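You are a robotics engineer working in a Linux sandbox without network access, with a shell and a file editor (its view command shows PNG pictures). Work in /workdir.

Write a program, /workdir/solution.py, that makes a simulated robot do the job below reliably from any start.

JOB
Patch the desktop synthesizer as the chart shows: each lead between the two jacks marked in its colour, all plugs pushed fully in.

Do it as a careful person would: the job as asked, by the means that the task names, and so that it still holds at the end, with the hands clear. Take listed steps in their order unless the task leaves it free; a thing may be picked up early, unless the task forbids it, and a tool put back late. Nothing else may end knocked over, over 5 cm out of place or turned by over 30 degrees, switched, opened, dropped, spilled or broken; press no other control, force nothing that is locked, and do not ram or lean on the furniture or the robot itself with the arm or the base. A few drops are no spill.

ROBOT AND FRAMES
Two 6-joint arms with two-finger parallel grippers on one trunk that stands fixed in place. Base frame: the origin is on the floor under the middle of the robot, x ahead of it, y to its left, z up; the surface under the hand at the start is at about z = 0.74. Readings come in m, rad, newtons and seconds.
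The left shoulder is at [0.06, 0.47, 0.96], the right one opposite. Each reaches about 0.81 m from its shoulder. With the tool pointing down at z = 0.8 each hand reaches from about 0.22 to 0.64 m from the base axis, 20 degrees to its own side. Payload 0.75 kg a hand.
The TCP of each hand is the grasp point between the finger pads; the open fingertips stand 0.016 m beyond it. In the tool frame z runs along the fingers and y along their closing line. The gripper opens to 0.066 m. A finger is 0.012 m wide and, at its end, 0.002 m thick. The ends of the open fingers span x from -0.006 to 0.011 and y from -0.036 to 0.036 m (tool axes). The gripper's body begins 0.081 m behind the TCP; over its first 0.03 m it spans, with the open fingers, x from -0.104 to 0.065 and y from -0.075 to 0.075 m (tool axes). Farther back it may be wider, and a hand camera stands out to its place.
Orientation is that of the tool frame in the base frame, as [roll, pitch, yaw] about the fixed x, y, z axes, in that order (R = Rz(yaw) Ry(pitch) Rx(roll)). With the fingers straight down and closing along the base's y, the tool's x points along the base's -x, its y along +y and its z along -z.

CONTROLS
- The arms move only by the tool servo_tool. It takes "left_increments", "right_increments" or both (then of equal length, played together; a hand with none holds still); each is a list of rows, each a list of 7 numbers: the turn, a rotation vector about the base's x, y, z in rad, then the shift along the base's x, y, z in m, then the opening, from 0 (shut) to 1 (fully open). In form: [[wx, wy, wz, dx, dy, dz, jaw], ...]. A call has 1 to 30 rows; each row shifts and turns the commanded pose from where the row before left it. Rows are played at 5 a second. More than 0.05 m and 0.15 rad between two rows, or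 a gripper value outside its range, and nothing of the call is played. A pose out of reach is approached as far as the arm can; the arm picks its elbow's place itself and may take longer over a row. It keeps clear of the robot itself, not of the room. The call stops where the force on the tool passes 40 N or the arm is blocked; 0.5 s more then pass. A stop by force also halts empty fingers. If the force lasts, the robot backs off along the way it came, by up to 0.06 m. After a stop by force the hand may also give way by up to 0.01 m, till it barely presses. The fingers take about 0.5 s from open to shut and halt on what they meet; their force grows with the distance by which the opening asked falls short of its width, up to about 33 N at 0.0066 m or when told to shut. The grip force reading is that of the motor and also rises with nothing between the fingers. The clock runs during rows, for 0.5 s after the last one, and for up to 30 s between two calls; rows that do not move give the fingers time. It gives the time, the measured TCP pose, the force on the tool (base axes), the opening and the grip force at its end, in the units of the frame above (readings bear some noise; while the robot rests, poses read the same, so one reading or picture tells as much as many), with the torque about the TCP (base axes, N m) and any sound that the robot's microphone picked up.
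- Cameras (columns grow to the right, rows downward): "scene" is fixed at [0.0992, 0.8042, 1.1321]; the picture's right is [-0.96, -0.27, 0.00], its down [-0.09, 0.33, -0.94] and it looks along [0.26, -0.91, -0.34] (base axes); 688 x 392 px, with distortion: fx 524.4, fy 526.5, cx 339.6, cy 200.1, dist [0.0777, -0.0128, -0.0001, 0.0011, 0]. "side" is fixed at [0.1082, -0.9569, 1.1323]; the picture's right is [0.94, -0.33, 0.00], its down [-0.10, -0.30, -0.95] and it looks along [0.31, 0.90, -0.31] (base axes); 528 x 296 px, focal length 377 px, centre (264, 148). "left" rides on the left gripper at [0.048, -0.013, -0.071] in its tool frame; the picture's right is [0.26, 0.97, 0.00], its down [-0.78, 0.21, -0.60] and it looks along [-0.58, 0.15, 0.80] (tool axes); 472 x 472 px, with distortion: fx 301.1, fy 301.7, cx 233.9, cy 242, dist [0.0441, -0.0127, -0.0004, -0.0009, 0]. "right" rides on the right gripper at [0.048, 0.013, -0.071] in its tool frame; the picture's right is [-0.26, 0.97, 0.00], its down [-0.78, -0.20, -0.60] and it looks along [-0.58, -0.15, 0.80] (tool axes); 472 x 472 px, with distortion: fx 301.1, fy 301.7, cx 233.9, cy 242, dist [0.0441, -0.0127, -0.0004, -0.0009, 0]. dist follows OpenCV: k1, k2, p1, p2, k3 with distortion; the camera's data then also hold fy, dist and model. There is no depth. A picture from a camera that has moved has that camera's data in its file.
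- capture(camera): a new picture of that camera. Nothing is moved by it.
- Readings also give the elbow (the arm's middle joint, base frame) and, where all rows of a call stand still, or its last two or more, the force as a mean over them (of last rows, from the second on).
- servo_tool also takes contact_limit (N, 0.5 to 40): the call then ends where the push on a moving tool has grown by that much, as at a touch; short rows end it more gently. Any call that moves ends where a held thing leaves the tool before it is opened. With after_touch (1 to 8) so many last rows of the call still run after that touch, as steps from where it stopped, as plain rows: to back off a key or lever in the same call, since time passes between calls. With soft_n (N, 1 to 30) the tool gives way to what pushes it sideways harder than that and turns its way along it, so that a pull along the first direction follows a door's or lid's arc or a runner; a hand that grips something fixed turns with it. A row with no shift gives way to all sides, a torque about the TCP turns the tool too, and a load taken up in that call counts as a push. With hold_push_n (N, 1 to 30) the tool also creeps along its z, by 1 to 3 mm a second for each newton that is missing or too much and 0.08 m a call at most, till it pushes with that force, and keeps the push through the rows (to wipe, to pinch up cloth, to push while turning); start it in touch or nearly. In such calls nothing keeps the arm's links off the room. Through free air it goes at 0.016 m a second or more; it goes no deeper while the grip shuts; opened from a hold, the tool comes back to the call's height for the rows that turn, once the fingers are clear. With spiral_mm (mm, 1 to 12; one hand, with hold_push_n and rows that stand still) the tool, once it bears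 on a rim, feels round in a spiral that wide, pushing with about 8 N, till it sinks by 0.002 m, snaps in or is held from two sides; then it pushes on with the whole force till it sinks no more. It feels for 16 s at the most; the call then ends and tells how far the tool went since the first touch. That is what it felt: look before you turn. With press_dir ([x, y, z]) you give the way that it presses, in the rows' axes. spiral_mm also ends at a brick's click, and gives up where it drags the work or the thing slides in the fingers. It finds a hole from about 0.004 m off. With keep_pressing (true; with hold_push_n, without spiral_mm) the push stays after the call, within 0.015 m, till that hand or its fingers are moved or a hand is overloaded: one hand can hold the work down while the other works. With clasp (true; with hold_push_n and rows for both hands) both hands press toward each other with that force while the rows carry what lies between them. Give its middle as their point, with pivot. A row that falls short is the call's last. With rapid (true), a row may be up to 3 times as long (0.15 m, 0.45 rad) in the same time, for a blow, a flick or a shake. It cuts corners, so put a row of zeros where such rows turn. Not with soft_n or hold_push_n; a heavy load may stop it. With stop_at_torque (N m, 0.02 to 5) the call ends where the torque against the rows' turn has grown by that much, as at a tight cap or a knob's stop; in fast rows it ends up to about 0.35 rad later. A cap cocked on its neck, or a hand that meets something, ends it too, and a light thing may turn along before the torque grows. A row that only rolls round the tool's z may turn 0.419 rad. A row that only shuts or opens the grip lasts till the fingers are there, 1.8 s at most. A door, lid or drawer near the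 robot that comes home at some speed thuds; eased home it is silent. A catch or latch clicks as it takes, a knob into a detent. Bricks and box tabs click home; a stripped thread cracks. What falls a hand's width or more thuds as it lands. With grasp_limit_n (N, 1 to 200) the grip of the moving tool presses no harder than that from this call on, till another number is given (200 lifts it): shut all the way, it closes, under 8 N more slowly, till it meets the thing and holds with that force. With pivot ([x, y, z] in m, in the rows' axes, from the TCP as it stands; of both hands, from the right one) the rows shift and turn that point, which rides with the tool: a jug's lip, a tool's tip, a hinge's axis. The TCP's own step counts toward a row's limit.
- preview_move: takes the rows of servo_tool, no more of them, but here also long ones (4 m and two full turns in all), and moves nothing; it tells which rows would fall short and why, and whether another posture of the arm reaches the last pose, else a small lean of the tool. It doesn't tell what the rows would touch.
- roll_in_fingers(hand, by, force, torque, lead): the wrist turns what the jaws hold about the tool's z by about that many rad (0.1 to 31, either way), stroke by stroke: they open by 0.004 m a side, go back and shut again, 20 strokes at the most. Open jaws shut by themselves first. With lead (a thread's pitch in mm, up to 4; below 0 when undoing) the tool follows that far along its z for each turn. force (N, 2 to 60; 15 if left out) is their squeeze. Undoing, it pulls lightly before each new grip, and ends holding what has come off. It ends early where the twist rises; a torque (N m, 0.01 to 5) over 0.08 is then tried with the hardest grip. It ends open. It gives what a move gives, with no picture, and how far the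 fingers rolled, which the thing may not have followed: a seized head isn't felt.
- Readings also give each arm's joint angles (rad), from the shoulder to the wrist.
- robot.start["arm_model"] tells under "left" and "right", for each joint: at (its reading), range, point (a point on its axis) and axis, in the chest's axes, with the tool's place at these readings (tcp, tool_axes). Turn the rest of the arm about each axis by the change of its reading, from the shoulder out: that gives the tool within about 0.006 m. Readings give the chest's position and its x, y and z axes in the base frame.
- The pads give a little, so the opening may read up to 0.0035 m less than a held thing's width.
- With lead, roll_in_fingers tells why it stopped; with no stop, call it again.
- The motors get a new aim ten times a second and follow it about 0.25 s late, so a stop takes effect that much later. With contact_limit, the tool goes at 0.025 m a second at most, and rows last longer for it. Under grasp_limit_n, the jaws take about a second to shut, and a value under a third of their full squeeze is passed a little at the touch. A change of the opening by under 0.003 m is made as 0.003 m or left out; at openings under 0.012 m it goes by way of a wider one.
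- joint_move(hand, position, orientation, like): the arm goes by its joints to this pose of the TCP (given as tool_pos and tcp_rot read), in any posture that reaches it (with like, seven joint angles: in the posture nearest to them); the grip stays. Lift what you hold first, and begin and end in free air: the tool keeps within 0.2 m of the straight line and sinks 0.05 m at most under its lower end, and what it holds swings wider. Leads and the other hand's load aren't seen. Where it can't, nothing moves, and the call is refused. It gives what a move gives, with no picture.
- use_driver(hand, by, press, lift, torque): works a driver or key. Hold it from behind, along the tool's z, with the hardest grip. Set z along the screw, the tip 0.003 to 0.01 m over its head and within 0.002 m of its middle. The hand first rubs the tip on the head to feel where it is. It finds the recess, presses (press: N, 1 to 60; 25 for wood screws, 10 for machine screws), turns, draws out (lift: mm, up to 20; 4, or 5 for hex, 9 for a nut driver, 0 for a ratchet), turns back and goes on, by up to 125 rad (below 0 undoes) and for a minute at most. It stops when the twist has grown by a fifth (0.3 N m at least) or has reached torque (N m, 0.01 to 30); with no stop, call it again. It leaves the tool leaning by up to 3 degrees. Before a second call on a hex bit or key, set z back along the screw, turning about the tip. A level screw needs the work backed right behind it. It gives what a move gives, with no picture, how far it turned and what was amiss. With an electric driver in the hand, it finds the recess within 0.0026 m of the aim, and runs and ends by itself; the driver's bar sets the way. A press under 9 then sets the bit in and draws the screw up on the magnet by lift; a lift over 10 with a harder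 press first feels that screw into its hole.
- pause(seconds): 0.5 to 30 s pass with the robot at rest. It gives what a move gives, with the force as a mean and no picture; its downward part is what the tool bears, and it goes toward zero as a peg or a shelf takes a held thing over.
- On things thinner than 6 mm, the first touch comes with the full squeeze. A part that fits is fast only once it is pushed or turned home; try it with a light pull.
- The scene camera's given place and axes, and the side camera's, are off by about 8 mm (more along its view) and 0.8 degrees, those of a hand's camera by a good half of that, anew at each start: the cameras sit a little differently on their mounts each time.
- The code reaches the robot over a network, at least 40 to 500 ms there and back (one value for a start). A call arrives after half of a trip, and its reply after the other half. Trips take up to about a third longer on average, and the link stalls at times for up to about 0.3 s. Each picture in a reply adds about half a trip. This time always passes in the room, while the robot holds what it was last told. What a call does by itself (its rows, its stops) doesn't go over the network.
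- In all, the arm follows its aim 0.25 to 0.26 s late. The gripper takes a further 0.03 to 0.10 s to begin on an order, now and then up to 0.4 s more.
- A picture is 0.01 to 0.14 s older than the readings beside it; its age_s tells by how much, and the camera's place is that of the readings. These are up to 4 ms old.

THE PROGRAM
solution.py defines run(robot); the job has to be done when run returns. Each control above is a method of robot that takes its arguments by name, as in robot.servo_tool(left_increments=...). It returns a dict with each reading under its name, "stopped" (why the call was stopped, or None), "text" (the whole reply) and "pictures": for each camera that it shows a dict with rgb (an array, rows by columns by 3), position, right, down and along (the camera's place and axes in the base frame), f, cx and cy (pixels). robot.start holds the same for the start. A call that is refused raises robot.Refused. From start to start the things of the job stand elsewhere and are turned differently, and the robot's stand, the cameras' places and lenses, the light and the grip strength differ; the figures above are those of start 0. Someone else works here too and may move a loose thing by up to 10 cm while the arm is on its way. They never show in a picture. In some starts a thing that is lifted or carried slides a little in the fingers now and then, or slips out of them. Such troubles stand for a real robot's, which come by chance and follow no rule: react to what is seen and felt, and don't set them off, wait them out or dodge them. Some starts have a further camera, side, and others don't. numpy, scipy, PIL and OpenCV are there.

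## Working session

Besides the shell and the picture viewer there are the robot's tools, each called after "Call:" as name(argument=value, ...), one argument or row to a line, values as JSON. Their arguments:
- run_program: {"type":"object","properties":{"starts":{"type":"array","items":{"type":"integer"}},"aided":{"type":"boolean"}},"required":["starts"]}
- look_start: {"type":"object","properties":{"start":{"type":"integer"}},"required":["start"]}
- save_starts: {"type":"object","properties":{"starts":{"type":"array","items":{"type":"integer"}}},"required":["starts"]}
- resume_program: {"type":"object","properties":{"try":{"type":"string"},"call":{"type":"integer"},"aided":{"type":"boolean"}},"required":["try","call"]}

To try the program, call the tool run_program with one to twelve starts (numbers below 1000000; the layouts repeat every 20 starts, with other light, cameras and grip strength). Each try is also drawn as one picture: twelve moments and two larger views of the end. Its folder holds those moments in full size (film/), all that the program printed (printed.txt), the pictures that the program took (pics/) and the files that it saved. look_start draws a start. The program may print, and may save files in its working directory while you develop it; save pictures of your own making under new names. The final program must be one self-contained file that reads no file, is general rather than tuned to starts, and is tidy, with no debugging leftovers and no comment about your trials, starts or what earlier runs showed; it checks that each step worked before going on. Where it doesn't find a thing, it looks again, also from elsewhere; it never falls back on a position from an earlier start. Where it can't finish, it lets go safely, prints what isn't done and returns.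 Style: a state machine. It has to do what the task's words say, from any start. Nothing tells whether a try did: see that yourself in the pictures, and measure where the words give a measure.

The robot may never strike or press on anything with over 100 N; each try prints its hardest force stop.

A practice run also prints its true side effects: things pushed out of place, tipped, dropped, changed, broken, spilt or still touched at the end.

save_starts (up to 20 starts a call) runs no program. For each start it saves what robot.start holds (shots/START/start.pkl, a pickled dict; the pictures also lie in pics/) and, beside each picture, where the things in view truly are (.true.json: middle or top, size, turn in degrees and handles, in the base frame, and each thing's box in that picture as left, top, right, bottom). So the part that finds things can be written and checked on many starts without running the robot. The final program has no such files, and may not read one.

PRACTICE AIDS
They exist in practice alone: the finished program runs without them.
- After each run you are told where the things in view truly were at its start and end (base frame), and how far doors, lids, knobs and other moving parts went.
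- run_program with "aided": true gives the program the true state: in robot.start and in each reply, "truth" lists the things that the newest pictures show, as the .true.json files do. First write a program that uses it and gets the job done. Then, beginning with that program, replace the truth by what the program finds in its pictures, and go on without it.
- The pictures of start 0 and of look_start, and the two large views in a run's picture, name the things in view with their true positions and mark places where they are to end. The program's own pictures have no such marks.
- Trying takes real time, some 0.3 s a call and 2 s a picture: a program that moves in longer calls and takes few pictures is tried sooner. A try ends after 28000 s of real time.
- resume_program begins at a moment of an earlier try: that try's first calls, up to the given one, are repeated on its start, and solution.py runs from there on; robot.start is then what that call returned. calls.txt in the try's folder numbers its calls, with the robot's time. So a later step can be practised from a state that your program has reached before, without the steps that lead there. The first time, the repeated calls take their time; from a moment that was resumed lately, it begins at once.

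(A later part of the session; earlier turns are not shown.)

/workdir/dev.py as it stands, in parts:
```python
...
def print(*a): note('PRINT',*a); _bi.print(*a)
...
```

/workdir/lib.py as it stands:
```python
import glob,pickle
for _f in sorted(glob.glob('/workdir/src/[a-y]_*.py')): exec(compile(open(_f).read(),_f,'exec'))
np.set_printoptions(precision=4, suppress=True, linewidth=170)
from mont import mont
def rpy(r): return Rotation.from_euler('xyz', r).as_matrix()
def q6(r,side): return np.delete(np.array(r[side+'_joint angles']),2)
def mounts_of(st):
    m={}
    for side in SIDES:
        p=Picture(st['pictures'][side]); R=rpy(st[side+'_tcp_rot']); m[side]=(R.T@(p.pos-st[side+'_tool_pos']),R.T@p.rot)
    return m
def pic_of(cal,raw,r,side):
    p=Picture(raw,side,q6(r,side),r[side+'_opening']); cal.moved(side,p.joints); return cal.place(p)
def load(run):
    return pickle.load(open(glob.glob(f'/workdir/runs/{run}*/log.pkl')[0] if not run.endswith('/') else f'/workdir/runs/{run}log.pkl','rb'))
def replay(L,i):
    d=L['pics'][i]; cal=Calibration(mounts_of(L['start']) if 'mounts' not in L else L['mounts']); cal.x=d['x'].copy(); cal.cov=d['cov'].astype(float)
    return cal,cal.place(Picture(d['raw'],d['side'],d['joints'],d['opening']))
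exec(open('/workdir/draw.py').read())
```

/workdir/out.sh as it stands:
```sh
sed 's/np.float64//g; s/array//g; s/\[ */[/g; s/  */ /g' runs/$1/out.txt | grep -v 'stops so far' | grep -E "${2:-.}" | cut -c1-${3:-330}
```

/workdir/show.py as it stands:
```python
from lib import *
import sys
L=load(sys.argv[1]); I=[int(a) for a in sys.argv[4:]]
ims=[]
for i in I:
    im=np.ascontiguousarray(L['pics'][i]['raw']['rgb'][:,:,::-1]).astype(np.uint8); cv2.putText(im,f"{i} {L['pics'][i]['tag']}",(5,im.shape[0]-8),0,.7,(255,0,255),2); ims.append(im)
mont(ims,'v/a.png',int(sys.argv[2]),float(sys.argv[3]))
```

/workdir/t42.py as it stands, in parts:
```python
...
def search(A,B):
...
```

Call:
run_program(
  starts=[45,40,53,55,51,43],
  aided=true,
)

```text
start 45: the program ran to its end; ended at 1658 s after 978 calls; force stops 0; side effects: none; picture: runs/025_start45/film.png
truly, at the start (base frame, m): green patch lead middle [0.465, 0.318, 0.751]; green patch plug middle [0.334, 0.335, 0.755], turned -90.0 degrees; green patch plug middle [0.334, 0.3, 0.755], turned -90.0 degrees; red patch lead middle [0.465, 0.248, 0.751]; red patch plug middle [0.334, 0.265, 0.755], turned -90.0 degrees; red patch plug middle [0.335, 0.23, 0.755], turned -90.0 degrees; white patch lead middle [0.466, 0.178, 0.751]; white patch plug middle [0.335, 0.195, 0.755], turned -90.0 degrees; white patch plug middle [0.335, 0.16, 0.755], turned -90.0 degrees; yellow patch lead middle [0.468, -0.242, 0.751]; yellow patch plug middle [0.337, -0.225, 0.755], turned -90.0 degrees; yellow patch plug middle [0.337, -0.26, 0.755], turned -90.0 degrees; orange patch lead middle [0.468, -0.312, 0.751]; orange patch plug middle [0.337, -0.295, 0.755], turned -90.0 degrees; orange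 patch plug middle [0.337, -0.33, 0.755], turned -90.0 degrees; blue patch lead middle [0.468, -0.382, 0.751]
truly, at the end (base frame, m): green patch lead middle [0.442, 0.011, 0.83]; green patch plug middle [0.454, -0.057, 0.801], turned -111.0 degrees; green patch plug middle [0.454, -0.005, 0.801], turned 107.0 degrees; red patch lead middle [0.534, 0.074, 0.835]; red patch plug middle [0.454, 0.047, 0.801], turned 152.0 degrees; red patch plug middle [0.454, 0.099, 0.801], turned -150.0 degrees; white patch lead middle [0.505, -0.096, 0.836]; white patch plug middle [0.412, -0.057, 0.801], turned -113.0 degrees; white patch plug middle [0.454, -0.161, 0.801], turned -14.0 degrees; yellow patch lead middle [0.42, 0.013, 0.83]; yellow patch plug middle [0.412, 0.099, 0.801], turned 9.0 degrees; yellow patch plug middle [0.454, -0.109, 0.801], turned -11.0 degrees; orange patch lead middle [0.494, -0.123, 0.851]; orange patch plug middle [0.412, -0.161, 0.801], turned -89.0 degrees; orange patch plug middle [0.412, -0.109, 0.801], turned -15.0 degrees; blue patch lead middle [0.415, -0.072, 0.816]
Trouble: the red plug slipped out
Trouble: the right hand was held back: out of reach
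Trouble: the right hand can't reach [0.443 0.011 0.924]
Trouble: the right hand can't reach [0.443 0.011 0.924]
Trouble: the right hand can't reach [0.443 0.011 0.924]
Trouble: the right hand can't reach [0.443 0.011 0.924]
Trouble: the yellow plug slipped out
Trouble: the blue plug slipped out
Trouble: the left hand can't reach [0.41  0.146 0.925]
Trouble: no free yellow plug was found
Trouble: the left hand was held back: stopped in row 2 (left hand): the held thing left the tool; the commanded pose is now the measured one
Trouble: the yellow plug can't be gripped where it lies

start 40: the program ran to its end; ended at 1779 s after 1012 calls; force stops 0; side effects: none; picture: runs/025_start40/film.png
truly, at the start (base frame, m): green patch lead middle [0.356, 0.277, 0.751]; green patch plug middle [0.225, 0.292, 0.755], turned -89.0 degrees; green patch plug middle [0.225, 0.257, 0.755], turned -89.0 degrees; red patch lead middle [0.357, 0.207, 0.751]; red patch plug middle [0.226, 0.222, 0.755], turned -89.0 degrees; red patch plug middle [0.227, 0.187, 0.755], turned -89.0 degrees; white patch lead middle [0.358, 0.137, 0.751]; white patch plug middle [0.227, 0.152, 0.755], turned -89.0 degrees; white patch plug middle [0.228, 0.117, 0.755], turned -89.0 degrees; yellow patch lead middle [0.366, -0.283, 0.751]; yellow patch plug middle [0.235, -0.268, 0.755], turned -89.0 degrees; yellow patch plug middle [0.236, -0.303, 0.755], turned -89.0 degrees; orange patch lead middle [0.368, -0.353, 0.751]; orange patch plug middle [0.237, -0.338, 0.755], turned -89.0 degrees; orange patch plug middle [0.237, -0.373, 0.755], turned -89.0 degrees; blue patch lead middle [0.369, -0.423, 0.751]
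truly, at the end (base frame, m): green patch lead middle [0.424, -0.059, 0.805]; green patch plug middle [0.35, -0.099, 0.801], turned -167.0 degrees; green patch plug middle [0.349, -0.047, 0.801], turned 69.0 degrees; red patch lead middle [0.421, 0.062, 0.817]; red patch plug middle [0.348, 0.057, 0.801], turned -139.0 degrees; red patch plug middle [0.348, 0.005, 0.801], turned -48.0 degrees; white patch lead middle [0.389, -0.122, 0.818]; white patch plug middle [0.351, -0.203, 0.801], turned -148.0 degrees; white patch plug middle [0.308, -0.1, 0.801], turned -75.0 degrees; yellow patch lead middle [0.422, -0.147, 0.804]; yellow patch plug middle [0.337, -0.056, 0.799], turned 67.0 degrees; yellow patch plug middle [0.35, -0.151, 0.801], turned -77.0 degrees; orange patch lead middle [0.388, -0.166, 0.83]; orange patch plug middle [0.309, -0.204, 0.801], turned -93.0 degrees; orange patch plug middle [0.308, -0.152, 0.801], turned -13.0 degrees; blue patch lead middle [0.407, 0.001, 0.845]
Trouble: the white plug slipped out
Trouble: the green plug slipped out
Trouble: the red plug slipped out
Trouble: the yellow plug slipped out
Trouble: no free yellow plug was found
Trouble: no free yellow plug was found
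Trouble: no free yellow plug was found
Trouble: no free yellow plug was found
Not done: no yellow plug is in the jack of column 1, row 3.

start 53: the program ran to its end; ended at 2039 s after 1181 calls; force stops 0; side effects: none; picture: runs/025_start53/film.png
truly, at the start (base frame, m): green patch lead middle [0.514, 0.265, 0.751]; green patch plug middle [0.384, 0.281, 0.755], turned -89.0 degrees; green patch plug middle [0.384, 0.246, 0.755], turned -89.0 degrees; red patch lead middle [0.515, 0.195, 0.751]; red patch plug middle [0.384, 0.211, 0.755], turned -89.0 degrees; red patch plug middle [0.385, 0.176, 0.755], turned -89.0 degrees; white patch lead middle [0.516, 0.125, 0.751]; white patch plug middle [0.385, 0.141, 0.755], turned -89.0 degrees; white patch plug middle [0.385, 0.106, 0.755], turned -89.0 degrees; yellow patch lead middle [0.52, -0.295, 0.751]; yellow patch plug middle [0.389, -0.279, 0.755], turned -89.0 degrees; yellow patch plug middle [0.39, -0.314, 0.755], turned -89.0 degrees; orange patch lead middle [0.521, -0.365, 0.751]; orange patch plug middle [0.39, -0.349, 0.755], turned -89.0 degrees; orange patch plug middle [0.39, -0.384, 0.755], turned -89.0 degrees; blue patch lead middle [0.522, -0.436, 0.751]
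truly, at the end (base frame, m): green patch lead middle [0.585, -0.083, 0.81]; green patch plug middle [0.505, -0.06, 0.801], turned 156.0 degrees; green patch plug middle [0.506, -0.112, 0.801], turned -139.0 degrees; red patch lead middle [0.584, 0.022, 0.833]; red patch plug middle [0.505, -0.007, 0.801], turned -171.0 degrees; red patch plug middle [0.504, 0.044, 0.801], turned -165.0 degrees; white patch lead middle [0.554, -0.141, 0.867]; white patch plug middle [0.506, -0.215, 0.801], turned 135.0 degrees; white patch plug middle [0.464, -0.112, 0.801], turned 178.0 degrees; yellow patch lead middle [0.536, -0.049, 0.839]; yellow patch plug middle [0.462, 0.044, 0.801], turned -79.0 degrees; yellow patch plug middle [0.506, -0.163, 0.801], turned -72.0 degrees; orange patch lead middle [0.545, -0.183, 0.869]; orange patch plug middle [0.464, -0.216, 0.801], turned -90.0 degrees; orange patch plug middle [0.464, -0.164, 0.801], turned -22.0 degrees; blue patch lead middle [0.495, -0.153, 0.816]
Trouble: the red plug slipped out
Trouble: the yellow plug slipped out
Trouble: the blue plug slipped out
Trouble: the right hand was held back: out of reach
Trouble: the right hand can't reach [ 0.522 -0.124  0.926]
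Trouble: the right hand can't reach [ 0.522 -0.124  0.926]
Trouble: the right hand can't reach [ 0.522 -0.124  0.926]
Trouble: the right hand can't reach [ 0.522 -0.124  0.926]
Trouble: the blue plug can't be gripped where it lies
Trouble: the blue plug can't be gripped where it lies
Trouble: the blue plug could not be taken from the right hand
Trouble: there is no place to lay the blue plug
Trouble: there is no place to lay the blue plug
Trouble: there is no place to lay the blue plug
Trouble: there is no place to lay the blue plug
Trouble: the white plug slipped out
Trouble: the left hand was held back: stopped in row 10 (left hand): the held thing left the tool; the commanded pose is now the measured one
Trouble: the white plug can't be gripped where it lies
Not done: no blue plug is in the jack of column 2, row 3.

start 55: the program ran to its end; ended at 1484 s after 882 calls; force stops 1, the hardest at 40 N; side effects: none; picture: runs/025_start55/film.png
truly, at the start (base frame, m): green patch lead middle [0.474, 0.379, 0.751]; green patch plug middle [0.343, 0.397, 0.755], turned -90.0 degrees; green patch plug middle [0.343, 0.362, 0.755], turned -90.0 degrees; red patch lead middle [0.474, 0.309, 0.751]; red patch plug middle [0.343, 0.327, 0.755], turned -90.0 degrees; red patch plug middle [0.343, 0.292, 0.755], turned -90.0 degrees; white patch lead middle [0.474, 0.239, 0.751]; white patch plug middle [0.343, 0.257, 0.755], turned -90.0 degrees; white patch plug middle [0.343, 0.222, 0.755], turned -90.0 degrees; yellow patch lead middle [0.473, -0.181, 0.751]; yellow patch plug middle [0.343, -0.163, 0.755], turned -90.0 degrees; yellow patch plug middle [0.343, -0.198, 0.755], turned -90.0 degrees; orange patch lead middle [0.473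, -0.251, 0.751]; orange patch plug middle [0.342, -0.233, 0.755], turned -90.0 degrees; orange patch plug middle [0.342, -0.268, 0.755], turned -90.0 degrees; blue patch lead middle [0.473, -0.321, 0.751]
truly, at the end (base frame, m): green patch lead middle [0.545, 0.039, 0.832]; green patch plug middle [0.461, 0.003, 0.801], turned -148.0 degrees; green patch plug middle [0.462, 0.055, 0.801], turned -96.0 degrees; red patch lead middle [0.536, 0.141, 0.802]; red patch plug middle [0.462, 0.107, 0.801], turned -138.0 degrees; red patch plug middle [0.462, 0.159, 0.801], turned -102.0 degrees; white patch lead middle [0.522, -0.028, 0.828]; white patch plug middle [0.461, -0.101, 0.801], turned -113.0 degrees; white patch plug middle [0.419, 0.003, 0.801], turned 97.0 degrees; yellow patch lead middle [0.497, 0.064, 0.828]; yellow patch plug middle [0.42, 0.159, 0.801], turned -89.0 degrees; yellow patch plug middle [0.461, -0.049, 0.801], turned -69.0 degrees; orange patch lead middle [0.502, -0.065, 0.846]; orange patch plug middle [0.419, -0.101, 0.801], turned -94.0 degrees; orange patch plug middle [0.419, -0.049, 0.801], turned -21.0 degrees; blue patch lead middle [0.428, 0.009, 0.809]
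Trouble: the red plug slipped out
Trouble: the left hand was held back: stopped in row 6 (left hand): the force on the tool passed its limit at 40 N (the readings are from after the stop); the commanded pose is now the measured one
Trouble: the left hand can't reach [0.581 0.186 0.865]
Trouble: the left hand can't reach [0.581 0.186 0.865]
Trouble: the left hand can't reach [0.581 0.186 0.865]
Trouble: the left hand can't reach [0.582 0.186 0.865]
Trouble: the left hand was held back: out of reach
Trouble: the left hand can't reach [0.556 0.181 0.942]
Trouble: the left hand can't reach [0.555 0.181 0.942]
Trouble: the left hand can't reach [0.555 0.181 0.942]
Trouble: the left hand can't reach [0.556 0.181 0.942]
Trouble: the blue plug slipped out
Trouble: the blue plug slipped out
Trouble: the blue plug slipped out
Trouble: the green plug slipped out
Trouble: no free green plug was found

start 51: the program ran to its end; ended at 1905 s after 1053 calls; force stops 0; side effects: none; picture: runs/025_start51/film.png
truly, at the start (base frame, m): green patch lead middle [0.473, 0.219, 0.751]; green patch plug middle [0.342, 0.237, 0.755], turned -90.0 degrees; green patch plug middle [0.342, 0.203, 0.755], turned -90.0 degrees; red patch lead middle [0.472, 0.149, 0.751]; red patch plug middle [0.342, 0.167, 0.755], turned -90.0 degrees; red patch plug middle [0.342, 0.132, 0.755], turned -90.0 degrees; white patch lead middle [0.472, 0.079, 0.751]; white patch plug middle [0.341, 0.097, 0.755], turned -90.0 degrees; white patch plug middle [0.341, 0.063, 0.755], turned -90.0 degrees; yellow patch lead middle [0.469, -0.341, 0.751]; yellow patch plug middle [0.339, -0.323, 0.755], turned -90.0 degrees; yellow patch plug middle [0.339, -0.357, 0.755], turned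 -90.0 degrees; orange patch lead middle [0.469, -0.411, 0.751]; orange patch plug middle [0.338, -0.393, 0.755], turned -90.0 degrees; orange patch plug middle [0.338, -0.427, 0.755], turned -90.0 degrees; blue patch lead middle [0.469, -0.481, 0.751]
truly, at the end (base frame, m): green patch lead middle [0.534, -0.105, 0.83]; green patch plug middle [0.456, -0.157, 0.802], turned 165.0 degrees; green patch plug middle [0.456, -0.105, 0.801], turned 175.0 degrees; red patch lead middle [0.519, 0.018, 0.808]; red patch plug middle [0.455, -0.001, 0.801], turned -91.0 degrees; red patch plug middle [0.456, -0.053, 0.801], turned -95.0 degrees; white patch lead middle [0.495, -0.197, 0.829]; white patch plug middle [0.457, -0.261, 0.802], turned 171.0 degrees; white patch plug middle [0.414, -0.157, 0.801], turned -179.0 degrees; yellow patch lead middle [0.487, -0.107, 0.828]; yellow patch plug middle [0.413, -0.001, 0.801], turned -119.0 degrees; yellow patch plug middle [0.457, -0.209, 0.801], turned -73.0 degrees; orange patch lead middle [0.499, -0.228, 0.85]; orange patch plug middle [0.415, -0.261, 0.802], turned -101.0 degrees; orange patch plug middle [0.415, -0.21, 0.802], turned -26.0 degrees; blue patch lead middle [0.504, -0.093, 0.841]
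Trouble: the red plug slipped out
Trouble: the yellow plug slipped out
Trouble: the step land gets no further
Trouble: the green plug slipped out

start 43: the program ran to its end; ended at 1640 s after 873 calls; force stops 0; side effects: none; picture: runs/025_start43/film.png
truly, at the start (base frame, m): green patch lead middle [0.411, 0.374, 0.751]; green patch plug middle [0.28, 0.391, 0.755], turned -90.0 degrees; green patch plug middle [0.28, 0.357, 0.755], turned -90.0 degrees; red patch lead middle [0.411, 0.304, 0.751]; red patch plug middle [0.28, 0.321, 0.755], turned -90.0 degrees; red patch plug middle [0.28, 0.286, 0.755], turned -90.0 degrees; white patch lead middle [0.411, 0.234, 0.751]; white patch plug middle [0.28, 0.251, 0.755], turned -90.0 degrees; white patch plug middle [0.281, 0.217, 0.755], turned -90.0 degrees; yellow patch lead middle [0.413, -0.186, 0.751]; yellow patch plug middle [0.282, -0.169, 0.755], turned -90.0 degrees; yellow patch plug middle [0.282, -0.203, 0.755], turned -90.0 degrees; orange patch lead middle [0.413, -0.256, 0.751]; orange patch plug middle [0.282, -0.239, 0.755], turned -90.0 degrees; orange patch plug middle [0.283, -0.273, 0.755], turned -90.0 degrees; blue patch lead middle [0.414, -0.326, 0.751]
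truly, at the end (base frame, m): green patch lead middle [0.483, 0.021, 0.85]; green patch plug middle [0.4, -0.002, 0.801], turned 133.0 degrees; green patch plug middle [0.399, 0.05, 0.801], turned -98.0 degrees; red patch lead middle [0.479, 0.129, 0.813]; red patch plug middle [0.399, 0.102, 0.801], turned -154.0 degrees; red patch plug middle [0.399, 0.154, 0.801], turned -105.0 degrees; white patch lead middle [0.357, -0.037, 0.829]; white patch plug middle [0.4, -0.106, 0.801], turned -129.0 degrees; white patch plug middle [0.358, -0.002, 0.801], turned 148.0 degrees; yellow patch lead middle [0.351, 0.026, 0.81]; yellow patch plug middle [0.357, 0.154, 0.802], turned -55.0 degrees; yellow patch plug middle [0.4, -0.054, 0.801], turned -77.0 degrees; orange patch lead middle [0.441, -0.058, 0.836]; orange patch plug middle [0.358, -0.106, 0.801], turned -120.0 degrees; orange patch plug middle [0.358, -0.054, 0.802], turned -61.0 degrees; blue patch lead middle [0.46, 0.097, 0.84]
Trouble: the red plug slipped out
Trouble: the yellow plug slipped out
Trouble: the left hand was held back: out of reach
Trouble: the left hand was held back: out of reach
Trouble: the left hand was held back: out of reach
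Trouble: the left hand was held back: out of reach
Trouble: the left hand was held back: out of reach
Trouble: the yellow plug slipped out
Trouble: the green plug slipped out
Trouble: the right hand was held back: out of reach
Trouble: the right hand can't reach [ 0.473 -0.044  0.916]
Trouble: the right hand can't reach [ 0.472 -0.044  0.916]
Trouble: the right hand can't reach [ 0.473 -0.044  0.916]
Trouble: the right hand can't reach [ 0.472 -0.044  0.917]
```

```bash
cd /workdir && python3 summ.py 025 2>&1 | sed 's/the right hand/R/g; s/the left hand/L/g; s/was held back: //g; s/PRINT //g' | cut -c1-2300; python3 - <<'E'
import pickle,numpy as np,glob
np.set_printoptions(precision=3,suppress=True,linewidth=200)
for d in sorted(glob.glob('/workdir/runs/025_*/')):
    L=pickle.load(open(d+'log.pkl','rb')); last=-9
    for i,(n,k,r) in enumerate(L['calls']):
        if n=='servo_tool' and ('out of reach' in r['text'] or r['stopped']):
            s=list(k)[0].split('_')[0]
            if i>last+1: print(d[-8:],i+1,s,r[s+'_tool_pos'],r[s+'_joint angles'],[l[-150:] for l in r['text'].split('\n') if 'out of reach' in l] or r['stopped'][:70])
            last=i
E
```

```text
025_start40 | wh51#3 l 10N! s-0.3 <<62 p19 FAULT ('nothome', 1)>> TAKE_AGAIN DRAW_OUT 9N! s-0.2 | wh32#21 lpin1.85 O c <<135 p36 FAULT ('drop_over', 1)>> w <<138 p36 the white plug slipped out>> F lbar1.25 O O 11N! s-0.6 | gr31#44 l <<235 p65 FAULT ('drop_high', 2)>> c <<239 p65 the green plug slipped out>> F l 9N! s-0.5 | gr21#60 lbar-1.25 O O 10N! s-0.7 | re11#74 l cwu <<385 p111 FAULT ('slide_low', 4)>> L L L w u L L 9N! s0.6 | re01#90 ltw0.12 c <<456 p134 FAULT ('slide_high', 5)>> w <<459 p134 the red plug slipped out>> F l 9N! s1.9 <<508 p148 FAULT ('nothome', 6)>> TAKE_AGAIN DRAW_OUT 9N! s-0.9 |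 ye41#115 r 10N! s0.6 | ye02#125 rbar-1.25 O <<593 p172 FAULT ('drop_high', 7)>> O <<605 p176 the yellow plug slipped out>> F <<639 p190 no free yellow plug was found>> F <<675 p205 no free yellow plug was found>> F rpin-2.15 F rtw0.12 F <<765 p244 no free yellow plug was found>> F rpin1.85 F <<829 p269 no free yellow plug was found>> | or52#154 r 10N! s-0.7 | or42#164 r 11N! s-0.4 | bl30#174 r cwu w u SWEEP u L 14N! s-0.5 | bl12#188 rtw-0.12 10N! s-0.2 <<991 p320 FAULT ('skip', 11)>> INSPECT INSPECT <<1012 p328 Not done: no yellow plug is in the jack of column 1, row 3.>> || END 11 t 1778.7 real 3336 

025_start43 | re01#3 l 12N! s-0.3 <<60 p19 FAULT ('nothome', 1)>> TAKE_AGAIN DRAW_OUT 10N! s1.6 | re11#21 l c <<106 p30 FAULT ('drop_over', 1)>> w <<109 p30 the red plug slipped out>> F lpin1.85 O L L 13N! s1.1 | ye41#42 r <<201 p54 FAULT ('drop_high', 2)>> c <<205 p54 the yellow plug slipped out>> | bl30#48 r 10N! s-0.1 | bl12#58 rtw-0.12 10N! s0.1 | ye41#68 rpin1.85 O cwu <<323 p89 FAULT ('slide_low', 4)>> L L L w u L L L w u 9N! <<411 p113 L out of reach>> <<413 p113 L out of reach>> <<415 p113 L out of reach>> <<417 p113 L out of reach>> <<419 p113 L out of reach>> LET_GO | ye02#98 rpin1.57 O c <<453 p122 FAULT ('slide_high', 5)>> w <<456 p122 the yellow plug slipped out>> F lpin1.85 F l 10N! s-0.4 <<501 p136 FAULT ('nothome', 6)>> TAKE_AGAIN DRAW_OUT 7N! s-0.2 | gr21#128 l 23N! s-0.2 | gr31#138 ltw0.12 <<587 p158 FAULT ('drop_high', 7)>> c <<591 p158 the green plug slipped out>> F <<599 p160 R out of reach>> <<600 p160 R can't reach [ 0.473 -0.044  0.916]>> <<601 p160 R can't reach [ 0.472 -0.044  0.916]>> <<602 p160 R can't reach [ 0.473 -0.044  0.916]>> <<603 p160 R can't reach [ 0.472 -0.044  0.917]>> LET_GO F lpin1.57 O 10N! s-0.7 | wh51#163 l 13N! s-0.4 | wh32#173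 ltw0.24 26N! s-0.0 | or42#183 r 8N! s-0.0 <<796 p211 FAULT ('skip', 11)>> INSPECT | or52#195 rpin1.57 O 10N! s0.2 INSPECT || END 12 t 1639.9 real 3531 

025_start45 | re01#3 lpin1.85 O 12N! s-0.2 <<79 p25 FAULT ('nothome', 1)>> TAKE_AGAIN DRAW_OUT L 11N! s-0.1 | re11#24 l c <<145 p38 FAULT ('drop_over', 1)>> w <<148 p38 the red plug slipped out>> F <<154 p38 R out of reach>> <<155 p38 R can't reach [0.443 0.011 0.924]>> <<156 p38 R can't reach [0.443 0.011 0.924]>> <<157 p38 R can't reach [0.443 0.011 0.924]>> <<158 p38 R can't reach [0.443 0.011 0.924]>> LET_GO F lpin-1.85 O 10N! s-0.7 | ye41#50 r <<228 p58 FAULT ('drop_high', 2)>> c <<232 p58 the yellow plug slipped out>> F rpin1.85 O 10N! s-0.0 | ye02#68 rpin1.57 O 10N! s-0.2 | bl30#80 r cwu <<373 p105 FAULT ('slide_low', 4)>> L L L 11N! s-0.7 | bl12#92 rtw-0.12 c <<420 p116 FAULT ('slide_high', 5)>> w <<423 p116 the blue plug slipped out>> F lpin1.85 O 11N! s-0.6 <<486 p133 FAULT ('nothome', 6)>> TAKE_AGAIN DRAW_OUT L w u L 11N! s1.3 | gr31#123 l 11N! s-0.2 | gr21#133 ltw0.12 <<615 p169 FAULT ('drop_high', 7)>> <<615 p169 L can't reach [0.41  0.146 0.925]>> LAY F rtw0.24 11N! s-0.2 | wh32#150 l 11N! s-0.6 | wh51#160 lpin1.85 O 14N! s0.1 | or52#172 r 10N! s-0.2 <<799 p223 FAULT ('skip', 11)>> INSPECT | or42#184 r 22N! s-0.4 | ye02#194 <<879 p252 no free yellow plug was found>> F ltw0.12 <<915 p266 STOP stopped in row 2 (left hand): the held thing left the tool; the commanded pose is now the measured one>> <<915 p266 L stopped in row 2 (left hand): the held thing left the tool; the co>> F <<924 p268 the yellow plug can't be gripped where it lies>> F l 10N! s0.3 INSPECT || END 12 t 1657.8 real 3624 

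025_start51 | re11#3 l 11N! s0.7 <<69 p22 FAULT ('nothome', 1)>> TAKE_AGAIN DRAW_OUT 11N! s-0.3 | re01#21 ltw0.12 c <<124 p33 FAULT ('drop_over', 1)>> w <<127 p33 the red plug slipped out>> F rtw-0.12 11N! s1.4 | ye41#38 r <<182 p47 FAULT ('drop_high', 2)>> c <<186 p47 the yellow plug slipped out>> F rbar-1.25 O O 9N! s-0.8 | ye02#58 rpin1.57 O 10N! s0.0 | bl30#70 r cwu <<335 p94 FAULT ('slide_low', 4)>> L L L w u L L L NOSNAP s0.3 | bl12#87 rtw-0.12 c <<417 p119 FAULT ('slide_high', 5)>> w u L L L w u L L L w u L L L w u L L L w u <<532 p161 the step land gets no further>> LAY F rtw0.24 NOSNAP DRAW_OUT L 11N! s2.0 <<628 p182 FAULT ('nothome', 6)>> TAKE_AGAIN DRAW_OUT 7N! s0.9 | gr21#141 lpin1.85 O cwu w u L 12N! s0.9 | gr31#155 lpin1.57 O <<743 p218 FAULT ('drop_high', 7)>> O <<755 p222 the green plug slipped out>> F rtw-0.12 10N! s0.3 | wh32#173 lpin1.85 O 13N! s1.3 | wh51#185 lpin1.57 O 10N! s0.3 | or52#197 r 10N! s-0.2 <<952 p285 FAULT ('skip', 11)>> INSPECT | bl30#209 r L 10N! s0.3 | or42#220 rtw-0.12 11N! s0.1 INSPECT || END 12 t 1905.0 real 4458 

025_start53 | re01#3 lpin1.85 O L 10N! s-0.2 <<89 p28 FAULT ('nothome', 1)>> TAKE_AGAIN DRAW_OUT 11N! s1.1 | re11#24 l c <<154 p39 FAULT ('drop_over', 1)>> w <<157 p39 the red plug slipped out>> F lpin-2.15 O 10N! s-0.2 | ye41#43 r <<231 p59 FAULT ('drop_high', 2)>> c <<235 p59 the yellow plug slipped out>> F rbar1.57 O O 18N! s-0.5 | ye02#63 rpin1.57 O 10N! s0.2 | bl30#75 r cwu <<407 p116 FAULT ('slide_low', 4)>> L L L w u L L L w u u c O O 11N! s1.3 | bl12#104 rpin1.85 O c <<548 p163 FAULT ('slide_high', 5)>> w u w u L <<582 p177 the blue plug slipped out>> F rpin-2.15 F rbar-1.25 <<600 p182 R out of reach>> <<601 p182 R can't reach [ 0.522 -0.124  0.926]>> <<602 p182 R can't reach [ 0.522 -0.124  0.926]>> <<603 p182 R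 can't reach [ 0.522 -0.124  0.926]>> <<604 p182 R can't reach [ 0.522 -0.124  0.926]>> LET_GO F lpin1.85 F lpin-1.85 F lpin-1.85 F <<657 p202 the blue plug can't be gripped where it lies>> F <<663 p204 the blue plug can't be gripped where it lies>> F rtw-0.12 F r F rpin-1.85 F lpin1.85 F rpin-2.15 O O O O O <<746 p232 the blue plug could not be taken from R>> LAY <<750 p232 there is no place to lay the blue plug>> LAY <<751 p232 there is no place to lay the blue plug>> LAY <<752 p232 there is no place to lay the blue plug>> LAY <<753 p232 there is no place to lay the blue plug>> LET_GO | gr31#181 l 9N! s0.5 <<798 p243 FAULT ('nothome', 6)>> TAKE_AGAIN DRAW_OUT 9N! s0.4 | gr21#199 lpin1.85 O 10N! s0.1 | wh32#211 lpin1.85 O <<910 p271 FAULT ('drop_high', 7)>> O <<919 p273 the white plug slipped out>> F ltw0.12 cwu SWEEP u L 11N! s0.4 | wh51#231 lpin1.57 O <<988 p289 STOP stopped in row 10 (left hand): the held thing left the tool; the commanded pose is now the measured one>> <<988 p289 L stopped in row 10 (left hand): the held thing left the tool; the c>> F <<1005 p296 the white plug can't be gripped where it lies>> F lpin1.57 O 11N! s0.3 | or52#253 r 24N! s0.4 | or42#263 r 11N! s0.7 <<1160 p343 FAULT ('skip', 11)>> INSPECT INSPECT <<1181 p351 Not done: no blue plug is in the jack of column 2, row 3.>> || END 11 t 2039.4 real 4189 

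025_start55 | re01#3 l 10N! s1.2 <<61 p20 FAULT ('nothome', 1)>> TAKE_AGAIN DRAW_OUT 8N! s1.5 | re11#21 l c <<109 p31 FAULT ('drop_over', 1)>> w <<112 p31 the red plug slipped out>> F l <<127 p35 STOP stopped in row 6 (left hand): the force on the tool passed its limit at 40 N (the readings are from after>> <<127 p35 L stopped in row 6 (left hand): the force on the tool passed its lim>> <<128 p35 L can't reach [0.581 0.186 0.865]>> <<129 p35 L can't reach [0.581 0.186 0.865]>> <<130 p35 L can't reach [0.581 0.186 0.865]>> <<131 p35 L can't reach [0.582 0.186 0.865]>> LET_GO F <<135 p35 L out of reach>> <<136 p35 L can't reach [0.556 0.181 0.942]>> <<137 p35 L can't reach [0.555 0.181 0.942]>> <<138 p35 L can't reach [0.555 0.181 0.942]>> <<139 p35 L can't reach [0.556 0.181 0.942]>> LET_GO F lpin1.85 O 11N! s-0.4 | bl30#56 r <<218 p59 FAULT ('drop_high', 2)>> c <<222 p59 the blue plug slipped out>> | ye41#62 r 12N! s-0.0 | ye02#72 rpin1.85 O 9N! s1.2 | bl30#84 r cwu <<332 p94 FAULT ('slide_low', 4)>> L NOSNAP DRAW_OUT c <<373 p98 the blue plug slipped out>> F ltw0.12 11N! s1.6 | bl12#106 rpin1.85 O c <<462 p124 FAULT ('slide_high', 5)>> w <<465 p124 the blue plug slipped out>> F l 8N! s-0.1 <<509 p138 FAULT ('nothome', 6)>> TAKE_AGAIN DRAW_OUT L 8N! s1.6 | gr21#134 l 12N! s1.2 | gr31#144 ltw0.12 <<599 p162 FAULT ('drop_high', 7)>> c <<603 p162 the green plug slipped out>> F <<639 p177 no free green plug was found>> F l F ltw-0.12 13N! s0.2 | wh51#166 l 10N! s0.6 | wh32#176 lpin1.85 O 10N! s0.6 | or52#188 r L 9N! s0.7 <<826 p232 FAULT ('skip', 11)>> INSPECT | or42#201 r 9N! s1.6 INSPECT || END 12 t 1483.9 real 3157 

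start43/ 411 left [0.3861, -0.0529, 0.821] [1.304, 1.059, 0.0, 1.311, -1.855, 1.176, 2.423] ["left hand out of reach, approached as far as the arm can: row 2 (row 2: the arm would meet the robot's body; short by 0.006 m and 0.0 rad)"]
start43/ 413 left [0.3864, -0.0523, 0.8207] [1.304, 1.058, 0.0, 1.314, -1.855, 1.176, 2.423] ["left hand out of reach, approached as far as the arm can: row 1 (row 1: the arm would meet the robot's body; short by 0.01 m and 0.0 rad)"]
start43/ 415 left [0.3863, -0.0522, 0.821] [1.304, 1.058, 0.0, 1.316, -1.855, 1.176, 2.423] ["left hand out of reach, approached as far as the arm can: row 1 (row 1: the arm would meet the robot's body; short by 0.011 m and 0.017 rad)"]
start43/ 417 left [0.3861, -0.0522, 0.8215] [1.304, 1.056, 0.0, 1.316, -1.855, 1.176, 2.423] ["left hand out of reach, approached as far as the arm can: row 1 (row 1: the arm would meet the robot's body; short by 0.012 m and 0.017 rad)"]
start43/ 419 left [0.3861, -0.0522, 0.8218] [1.304, 1.056, 0.0, 1.316, -1.855, 1.176, 2.423] ["left hand out of reach, approached as far as the arm can: row 1 (row 1: the arm would meet the robot's body; short by 0.012 m and 0.017 rad)"]
start43/ 599 right [0.4709, -0.0538, 0.9077] [0.806, 1.1, 0.0, 0.257, -0.045, 1.799, 0.291] ['right hand out of reach, approached as far as the arm can: row 7 (row 7: the arm is stretched; short by 0.011 m and 0.017 rad)']
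start45/ 154 right [0.4395, 0.0035, 0.9205] [0.836, 1.077, 0.0, 0.271, 0.183, 1.686, -0.108] ['right hand out of reach, approached as far as the arm can: row 11 (row 11: the arm is stretched; short by 0.004 m and 0.035 rad)']
start45/ 915 left [0.3909, 0.0847, 0.8304] [1.122, 0.56, 0.0, 1.897, -1.531, 0.717, 2.201] stopped in row 2 (left hand): the held thing left the tool; the comman
start53/ 600 right [0.5229, -0.1177, 0.9195] [0.681, 1.082, 0.0, 0.253, -0.091, 1.82, 1.892] ['right hand out of reach, approached as far as the arm can: row 15 (row 15: the arm is stretched; short by 0.005 m and 0.017 rad)']
start53/ 988 left [0.3704, 0.1007, 0.9226] [0.871, 0.305, 0.0, 1.66, 0.005, 0.88, 0.312] stopped in row 10 (left hand): the held thing left the tool; the comma
start55/ 127 left [0.5833, 0.1784, 0.84] [0.489, 1.161, 0.0, 0.361, 0.056, 1.616, -2.36] stopped in row 6 (left hand): the force on the tool passed its limit a
start55/ 135 left [0.5584, 0.1735, 0.9383] [0.55, 1.063, 0.0, 0.222, -0.042, 1.852, -0.656] ['left hand out of reach, approached as far as the arm can: row 23 (row 23: the arm is stretched; short by 0.003 m and 0.087 rad)']
```

```bash
cd /workdir && python3 - <<'E'
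import re,glob,numpy as np
for d in sorted(glob.glob('runs/023_*/')+glob.glob('runs/024_*/')):
    out=[]; want=None; last=None
    for l in open(d+'out.txt'):
        m=re.search(r'#\d+ pick \w+ at(\S+) sw(\S+)',l)
        if m: want=(float(m[1])*1000,np.degrees(float(m[2]))); last=None
        if ' shut ' in l and want is None: last=None
        m=re.search(r'meas .* held (\S+) \[ *(\S+) +(\S+) +(\S+) *\]',l)
        if m:
            v=np.array([float(x) for x in m.groups()])
            if want is not None and 'meas' in l and (abs(v[0]-want[1])>0.05):
                if abs(v[0]-want[1])>9 or abs(v[1]-want[0])>2.5: out.append(f"{l.split()[0][1:]}:{'pin' if want[0]>0 else 'bar'}{v[0]-want[1]:+.0f}/{v[1]-want[0]:+.1f}")
                want=None
            elif last is not None and (abs(v[0]-last[0])>4 or np.abs(v[1:3]-last[1:3]).max()>2): out.append(f"{l.split()[0][1:]}:chg{v[0]-last[0]:+.0f}/{v[1]-last[1]:+.1f}/{v[2]-last[2]:+.1f}")
            if want is None: last=v
    print(d[5:-1],' '.join(out))
E
sh out.sh 025_start55 . 200 | awk '/\[11[2-9] |\[12[0-8] /' | cut -c1-160
```

```text
023_start22 157:pin+32/+2.5 251:bar-5/-3.4 300:chg-5/-8.5/+0.5 305:chg-6/+7.6/-0.9
023_start24 78:chg+7/+0.7/-0.6 113:pin+54/+5.6 133:chg+1/-4.2/+0.7 499:pin+15/+2.0
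023_start25 172:pin+25/+2.9 323:chg-2/-7.1/+0.6 410:pin+18/+0.3
023_start26 100:chg-6/-0.2/+0.7 173:pin+24/+1.9 441:chg-1/-1.1/-2.3 624:pin+13/+2.5 643:chg+0/-2.4/-1.0
023_start27 163:pin+45/+1.9 182:chg+5/-0.7/-0.7 341:chg-5/-0.8/-0.9 348:chg+5/+0.6/+0.3
023_start28 146:pin+41/+4.2 291:chg-1/-7.9/+0.7 363:pin+36/+2.5 382:chg+1/-4.1/-0.5
023_start29 156:pin+39/+5.7 309:chg+4/+0.5/-0.1 430:chg+1/+2.3/-0.4
023_start30 134:chg+3/-8.4/+0.3 162:pin+26/+0.5 359:bar-6/-3.2 446:pin+1/+3.2
023_start32 224:chg+8/+1.0/+0.4 387:chg+8/+1.4/+0.2 476:pin-66/+2.4
023_start34 143:pin+26/-0.1 147:chg-1/+0.6/-2.1 320:bar+7/+5.2 420:pin+51/+3.3 438:chg+6/-7.5/-0.5 441:chg-0/-2.1/+0.2
023_start36 160:pin+37/+3.1 444:pin+0/+4.2
023_start37 153:pin+42/+2.1 171:chg+1/-3.1/-0.5 263:chg+4/-0.5/-0.6
024_start40 170:chg+2/-7.3/-0.7 234:bar+1/-2.6 319:bar-1/-8.9
024_start41 161:pin+38/+0.2 279:bar+20/+2.8
024_start43 155:pin+47/+3.8 258:bar-4/-2.8 276:chg+8/-0.7/-0.6 436:chg+5/+0.6/+0.1
024_start45 171:pin+25/+1.4 274:bar-5/-2.6
024_start46 132:chg+1/-8.0/-0.2 156:pin+52/+2.7 327:chg+6/+0.8/+1.4 501:chg-2/+4.1/-0.7
024_start49 153:pin+43/+7.2 172:chg+1/+2.0/-0.1 333:bar+1/-3.4 445:pin-1/+2.6 518:chg+9/+1.0/-0.3
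024_start50 151:pin+27/+0.2 205:bar+10/+0.0 422:pin+2/+4.8
024_start51 155:pin+12/-3.3 158:chg-4/-0.2/-2.6 458:chg+6/+0.3/-0.8
024_start53 96:bar+9/+3.2 183:pin+20/-0.7
024_start55 408:bar+9/-0.8 447:pin+19/+3.3
024_start58 86:chg+6/+1.1/-0.4 154:pin+27/+0.7 158:chg-0/+2.1/-1.1 302:chg+5/+0.4/-2.3 407:pin-5/+2.7 511:chg-0/+1.4/-2.4
024_start59 82:chg+5/+0.9/+1.1 143:chg+3/-8.0/-0.3 170:pin+26/+0.6 386:pin+40/+3.7 404:chg+1/-3.3/-0.9 419:chg+10/+0.7/-1.3
[112 p31] PRINT Trouble: the red plug slipped out
[112 p31] #26 recover 
[116 p31] #28 find red (1, 1) left az-0.2 t197
[125 p35] lying [48, 37] [134. 167. -37.] yaw-87 dip3 moved [-2.4 0.9 2.9] err[131. 39. -46.] Tdip90
[125 p35] lying [40, 41] [101. 110. -12.] yaw-82 dip19 moved [-20.4 21.8 27.4] err[98. -18. -21.] Tdip90
[125 p35] lying [55, 17] [119. 158. -19.] yaw16 dip45 moved [-16.5 13.7 20.9] err[116. 31. -28.] Tdip90
[125 p35] #30 pick left at-0.005 sw0.86 tw0.0 for left az-0.2
[127 p35] STOP stopped in row 6 (left hand): the force on the tool passed its limit at 40 N (the readings are from after the stop); the commanded pose is now th
[127 p35] PRINT Trouble: the left hand was held back: stopped in row 6 (left hand): the force on the tool passed its limit at 40 N (the readings are from after 
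[127 p35] #31 recover 
[128 p35] PRINT Trouble: the left hand can't reach [0.581 0.186 0.865]
[128 p35] #32 recover 
```

```bash
cd /workdir && sh out.sh 024_start46 . 200 | awk '/^\[1(1[5-9]|[23][0-9]|4[0-5]) /' ; echo; sh out.sh 024_start59 . 200 | awk '/^\[1(2[5-9]|[34][0-9]|5[0-5]) /'; python3 show.py 025_start55/ 4 0.8 32 33 34 35
```

```text
[115 p36] settle [0.5 -0.7 -0.1]
[117 p38] meas 2+6+ [[20, 34], [21, 33]] 4 tip [0.7 -0.4 2.8] tilt [-0.4 0.1] held 50.8 [-4.3 -3.7 -0.3] 
[117 p38] #29 land 
[123 p40] meas 2+5+ [[23, 30], [20, 30]] 6 tip [0.9 2.1 0.3] tilt [0.8 0.1] held 50.5 [-4.3 -3.6 -0.4] 
[124 p40] push -0.2/2(0.2,1.8) -0.2/3(0.4,1.9) -0.2/5(0.5,2.0) -0.2/6(0.6,2.1)
[124 p40] #30 land 
[132 p42] meas 3+5+ [[23, 27], [5, 28]] 2 tip [-0.2 0.6 -14.3] tilt [-1. 0.3] held 51.7 [-12.3 -3.8 -0.5] 
[132 p42] push 0.8/1(0.6,1.6) 1.6/2(0.6,1.5) 2.9/3(0.6,1.8) 3.3/4(0.8,1.9) 3.9/5(1.0,1.6) 6.4/5(0.8,1.9)
[132 p42] #31 press 
[135 p42] TEXT ['heard: snap']
[136 p42] push 7.8/7(0.8,1.8) 8.6/9(1.0,1.9) 13.4/8(0.7,1.5)!
[136 p42] #32 release 
[141 p44] standing (4, 1) 0.1 [65 48] 
[141 p44] #34 find yellow (0, 2) left az-0.1 t247
[145 p46] lying [79, 76] [-117. -179. -37.] yaw-173 dip-0 moved [-0.1 0.5 -0.1] 
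[145 p46] #36 pick right at0.021 sw1.85 tw0.0 for left az-0.1

[125 p39] meas 3+6+ [[46, 19]] 2 tip [6.1 0.2 18.3] tilt [0.5 -1.1] held 48.8 [-4.3 -3.2 0. ] 
[128 p41] meas 3+6+ [[42, 24], [41, 24]] 4 tip [6. 0.1 17.4] tilt [1.2 -1.2] held 48.2 [-4.4 -3.1 0. ] 
[131 p43] meas 3+7+ [[43, 29], [42, 29]] 6 tip [5.7 0.1 16.1] tilt [1.1 -1.2] held 48.1 [-5.3 -2.9 -0. ] 
[131 p43] #30 line_up az-0.0
[132 p43] settle [1.9 -0.5 3.1]
[133 p43] settle [-0.5 -0.2 0.4]
[135 p45] meas 4+6+ [[39, 30], [39, 29]] 6 tip [-0.4 0.1 4.4] tilt [0.1 0. ] held 48.2 [-4.5 -3. 0. ] 
[135 p45] #31 land 
[143 p47] meas 5+5+ [[25, 23], [25, 10]] 2 tip [-0.4 0.2 -15. ] tilt [-2.7 0.4] held 51.0 [-12.5 -3.3 -0.1] 
[143 p47] push 1.3/1(0.9,0.3) 1.3/3(1.3,0.4) 1.4/4(1.4,0.5) 2.6/5(1.0,0.4) 4.2/6(1.3,0.2) 6.8/5(1.1,0.2)
[143 p47] #32 press 
[149 p47] TEXT ['heard: snap']
[150 p47] push 8.0/7(1.4,0.3) 8.5/9(1.6,0.5) 8.8/12(1.5,0.3) 9.3/14(1.6,0.4) 9.6/16(1.4,0.4) 13.8/16(0.8,0.1)!
[150 p47] #33 release 
[155 p49] standing (4, 1) -0.4 [60 47] 
[155 p49] #35 find yellow (0, 2) left az-0.1 t248
```

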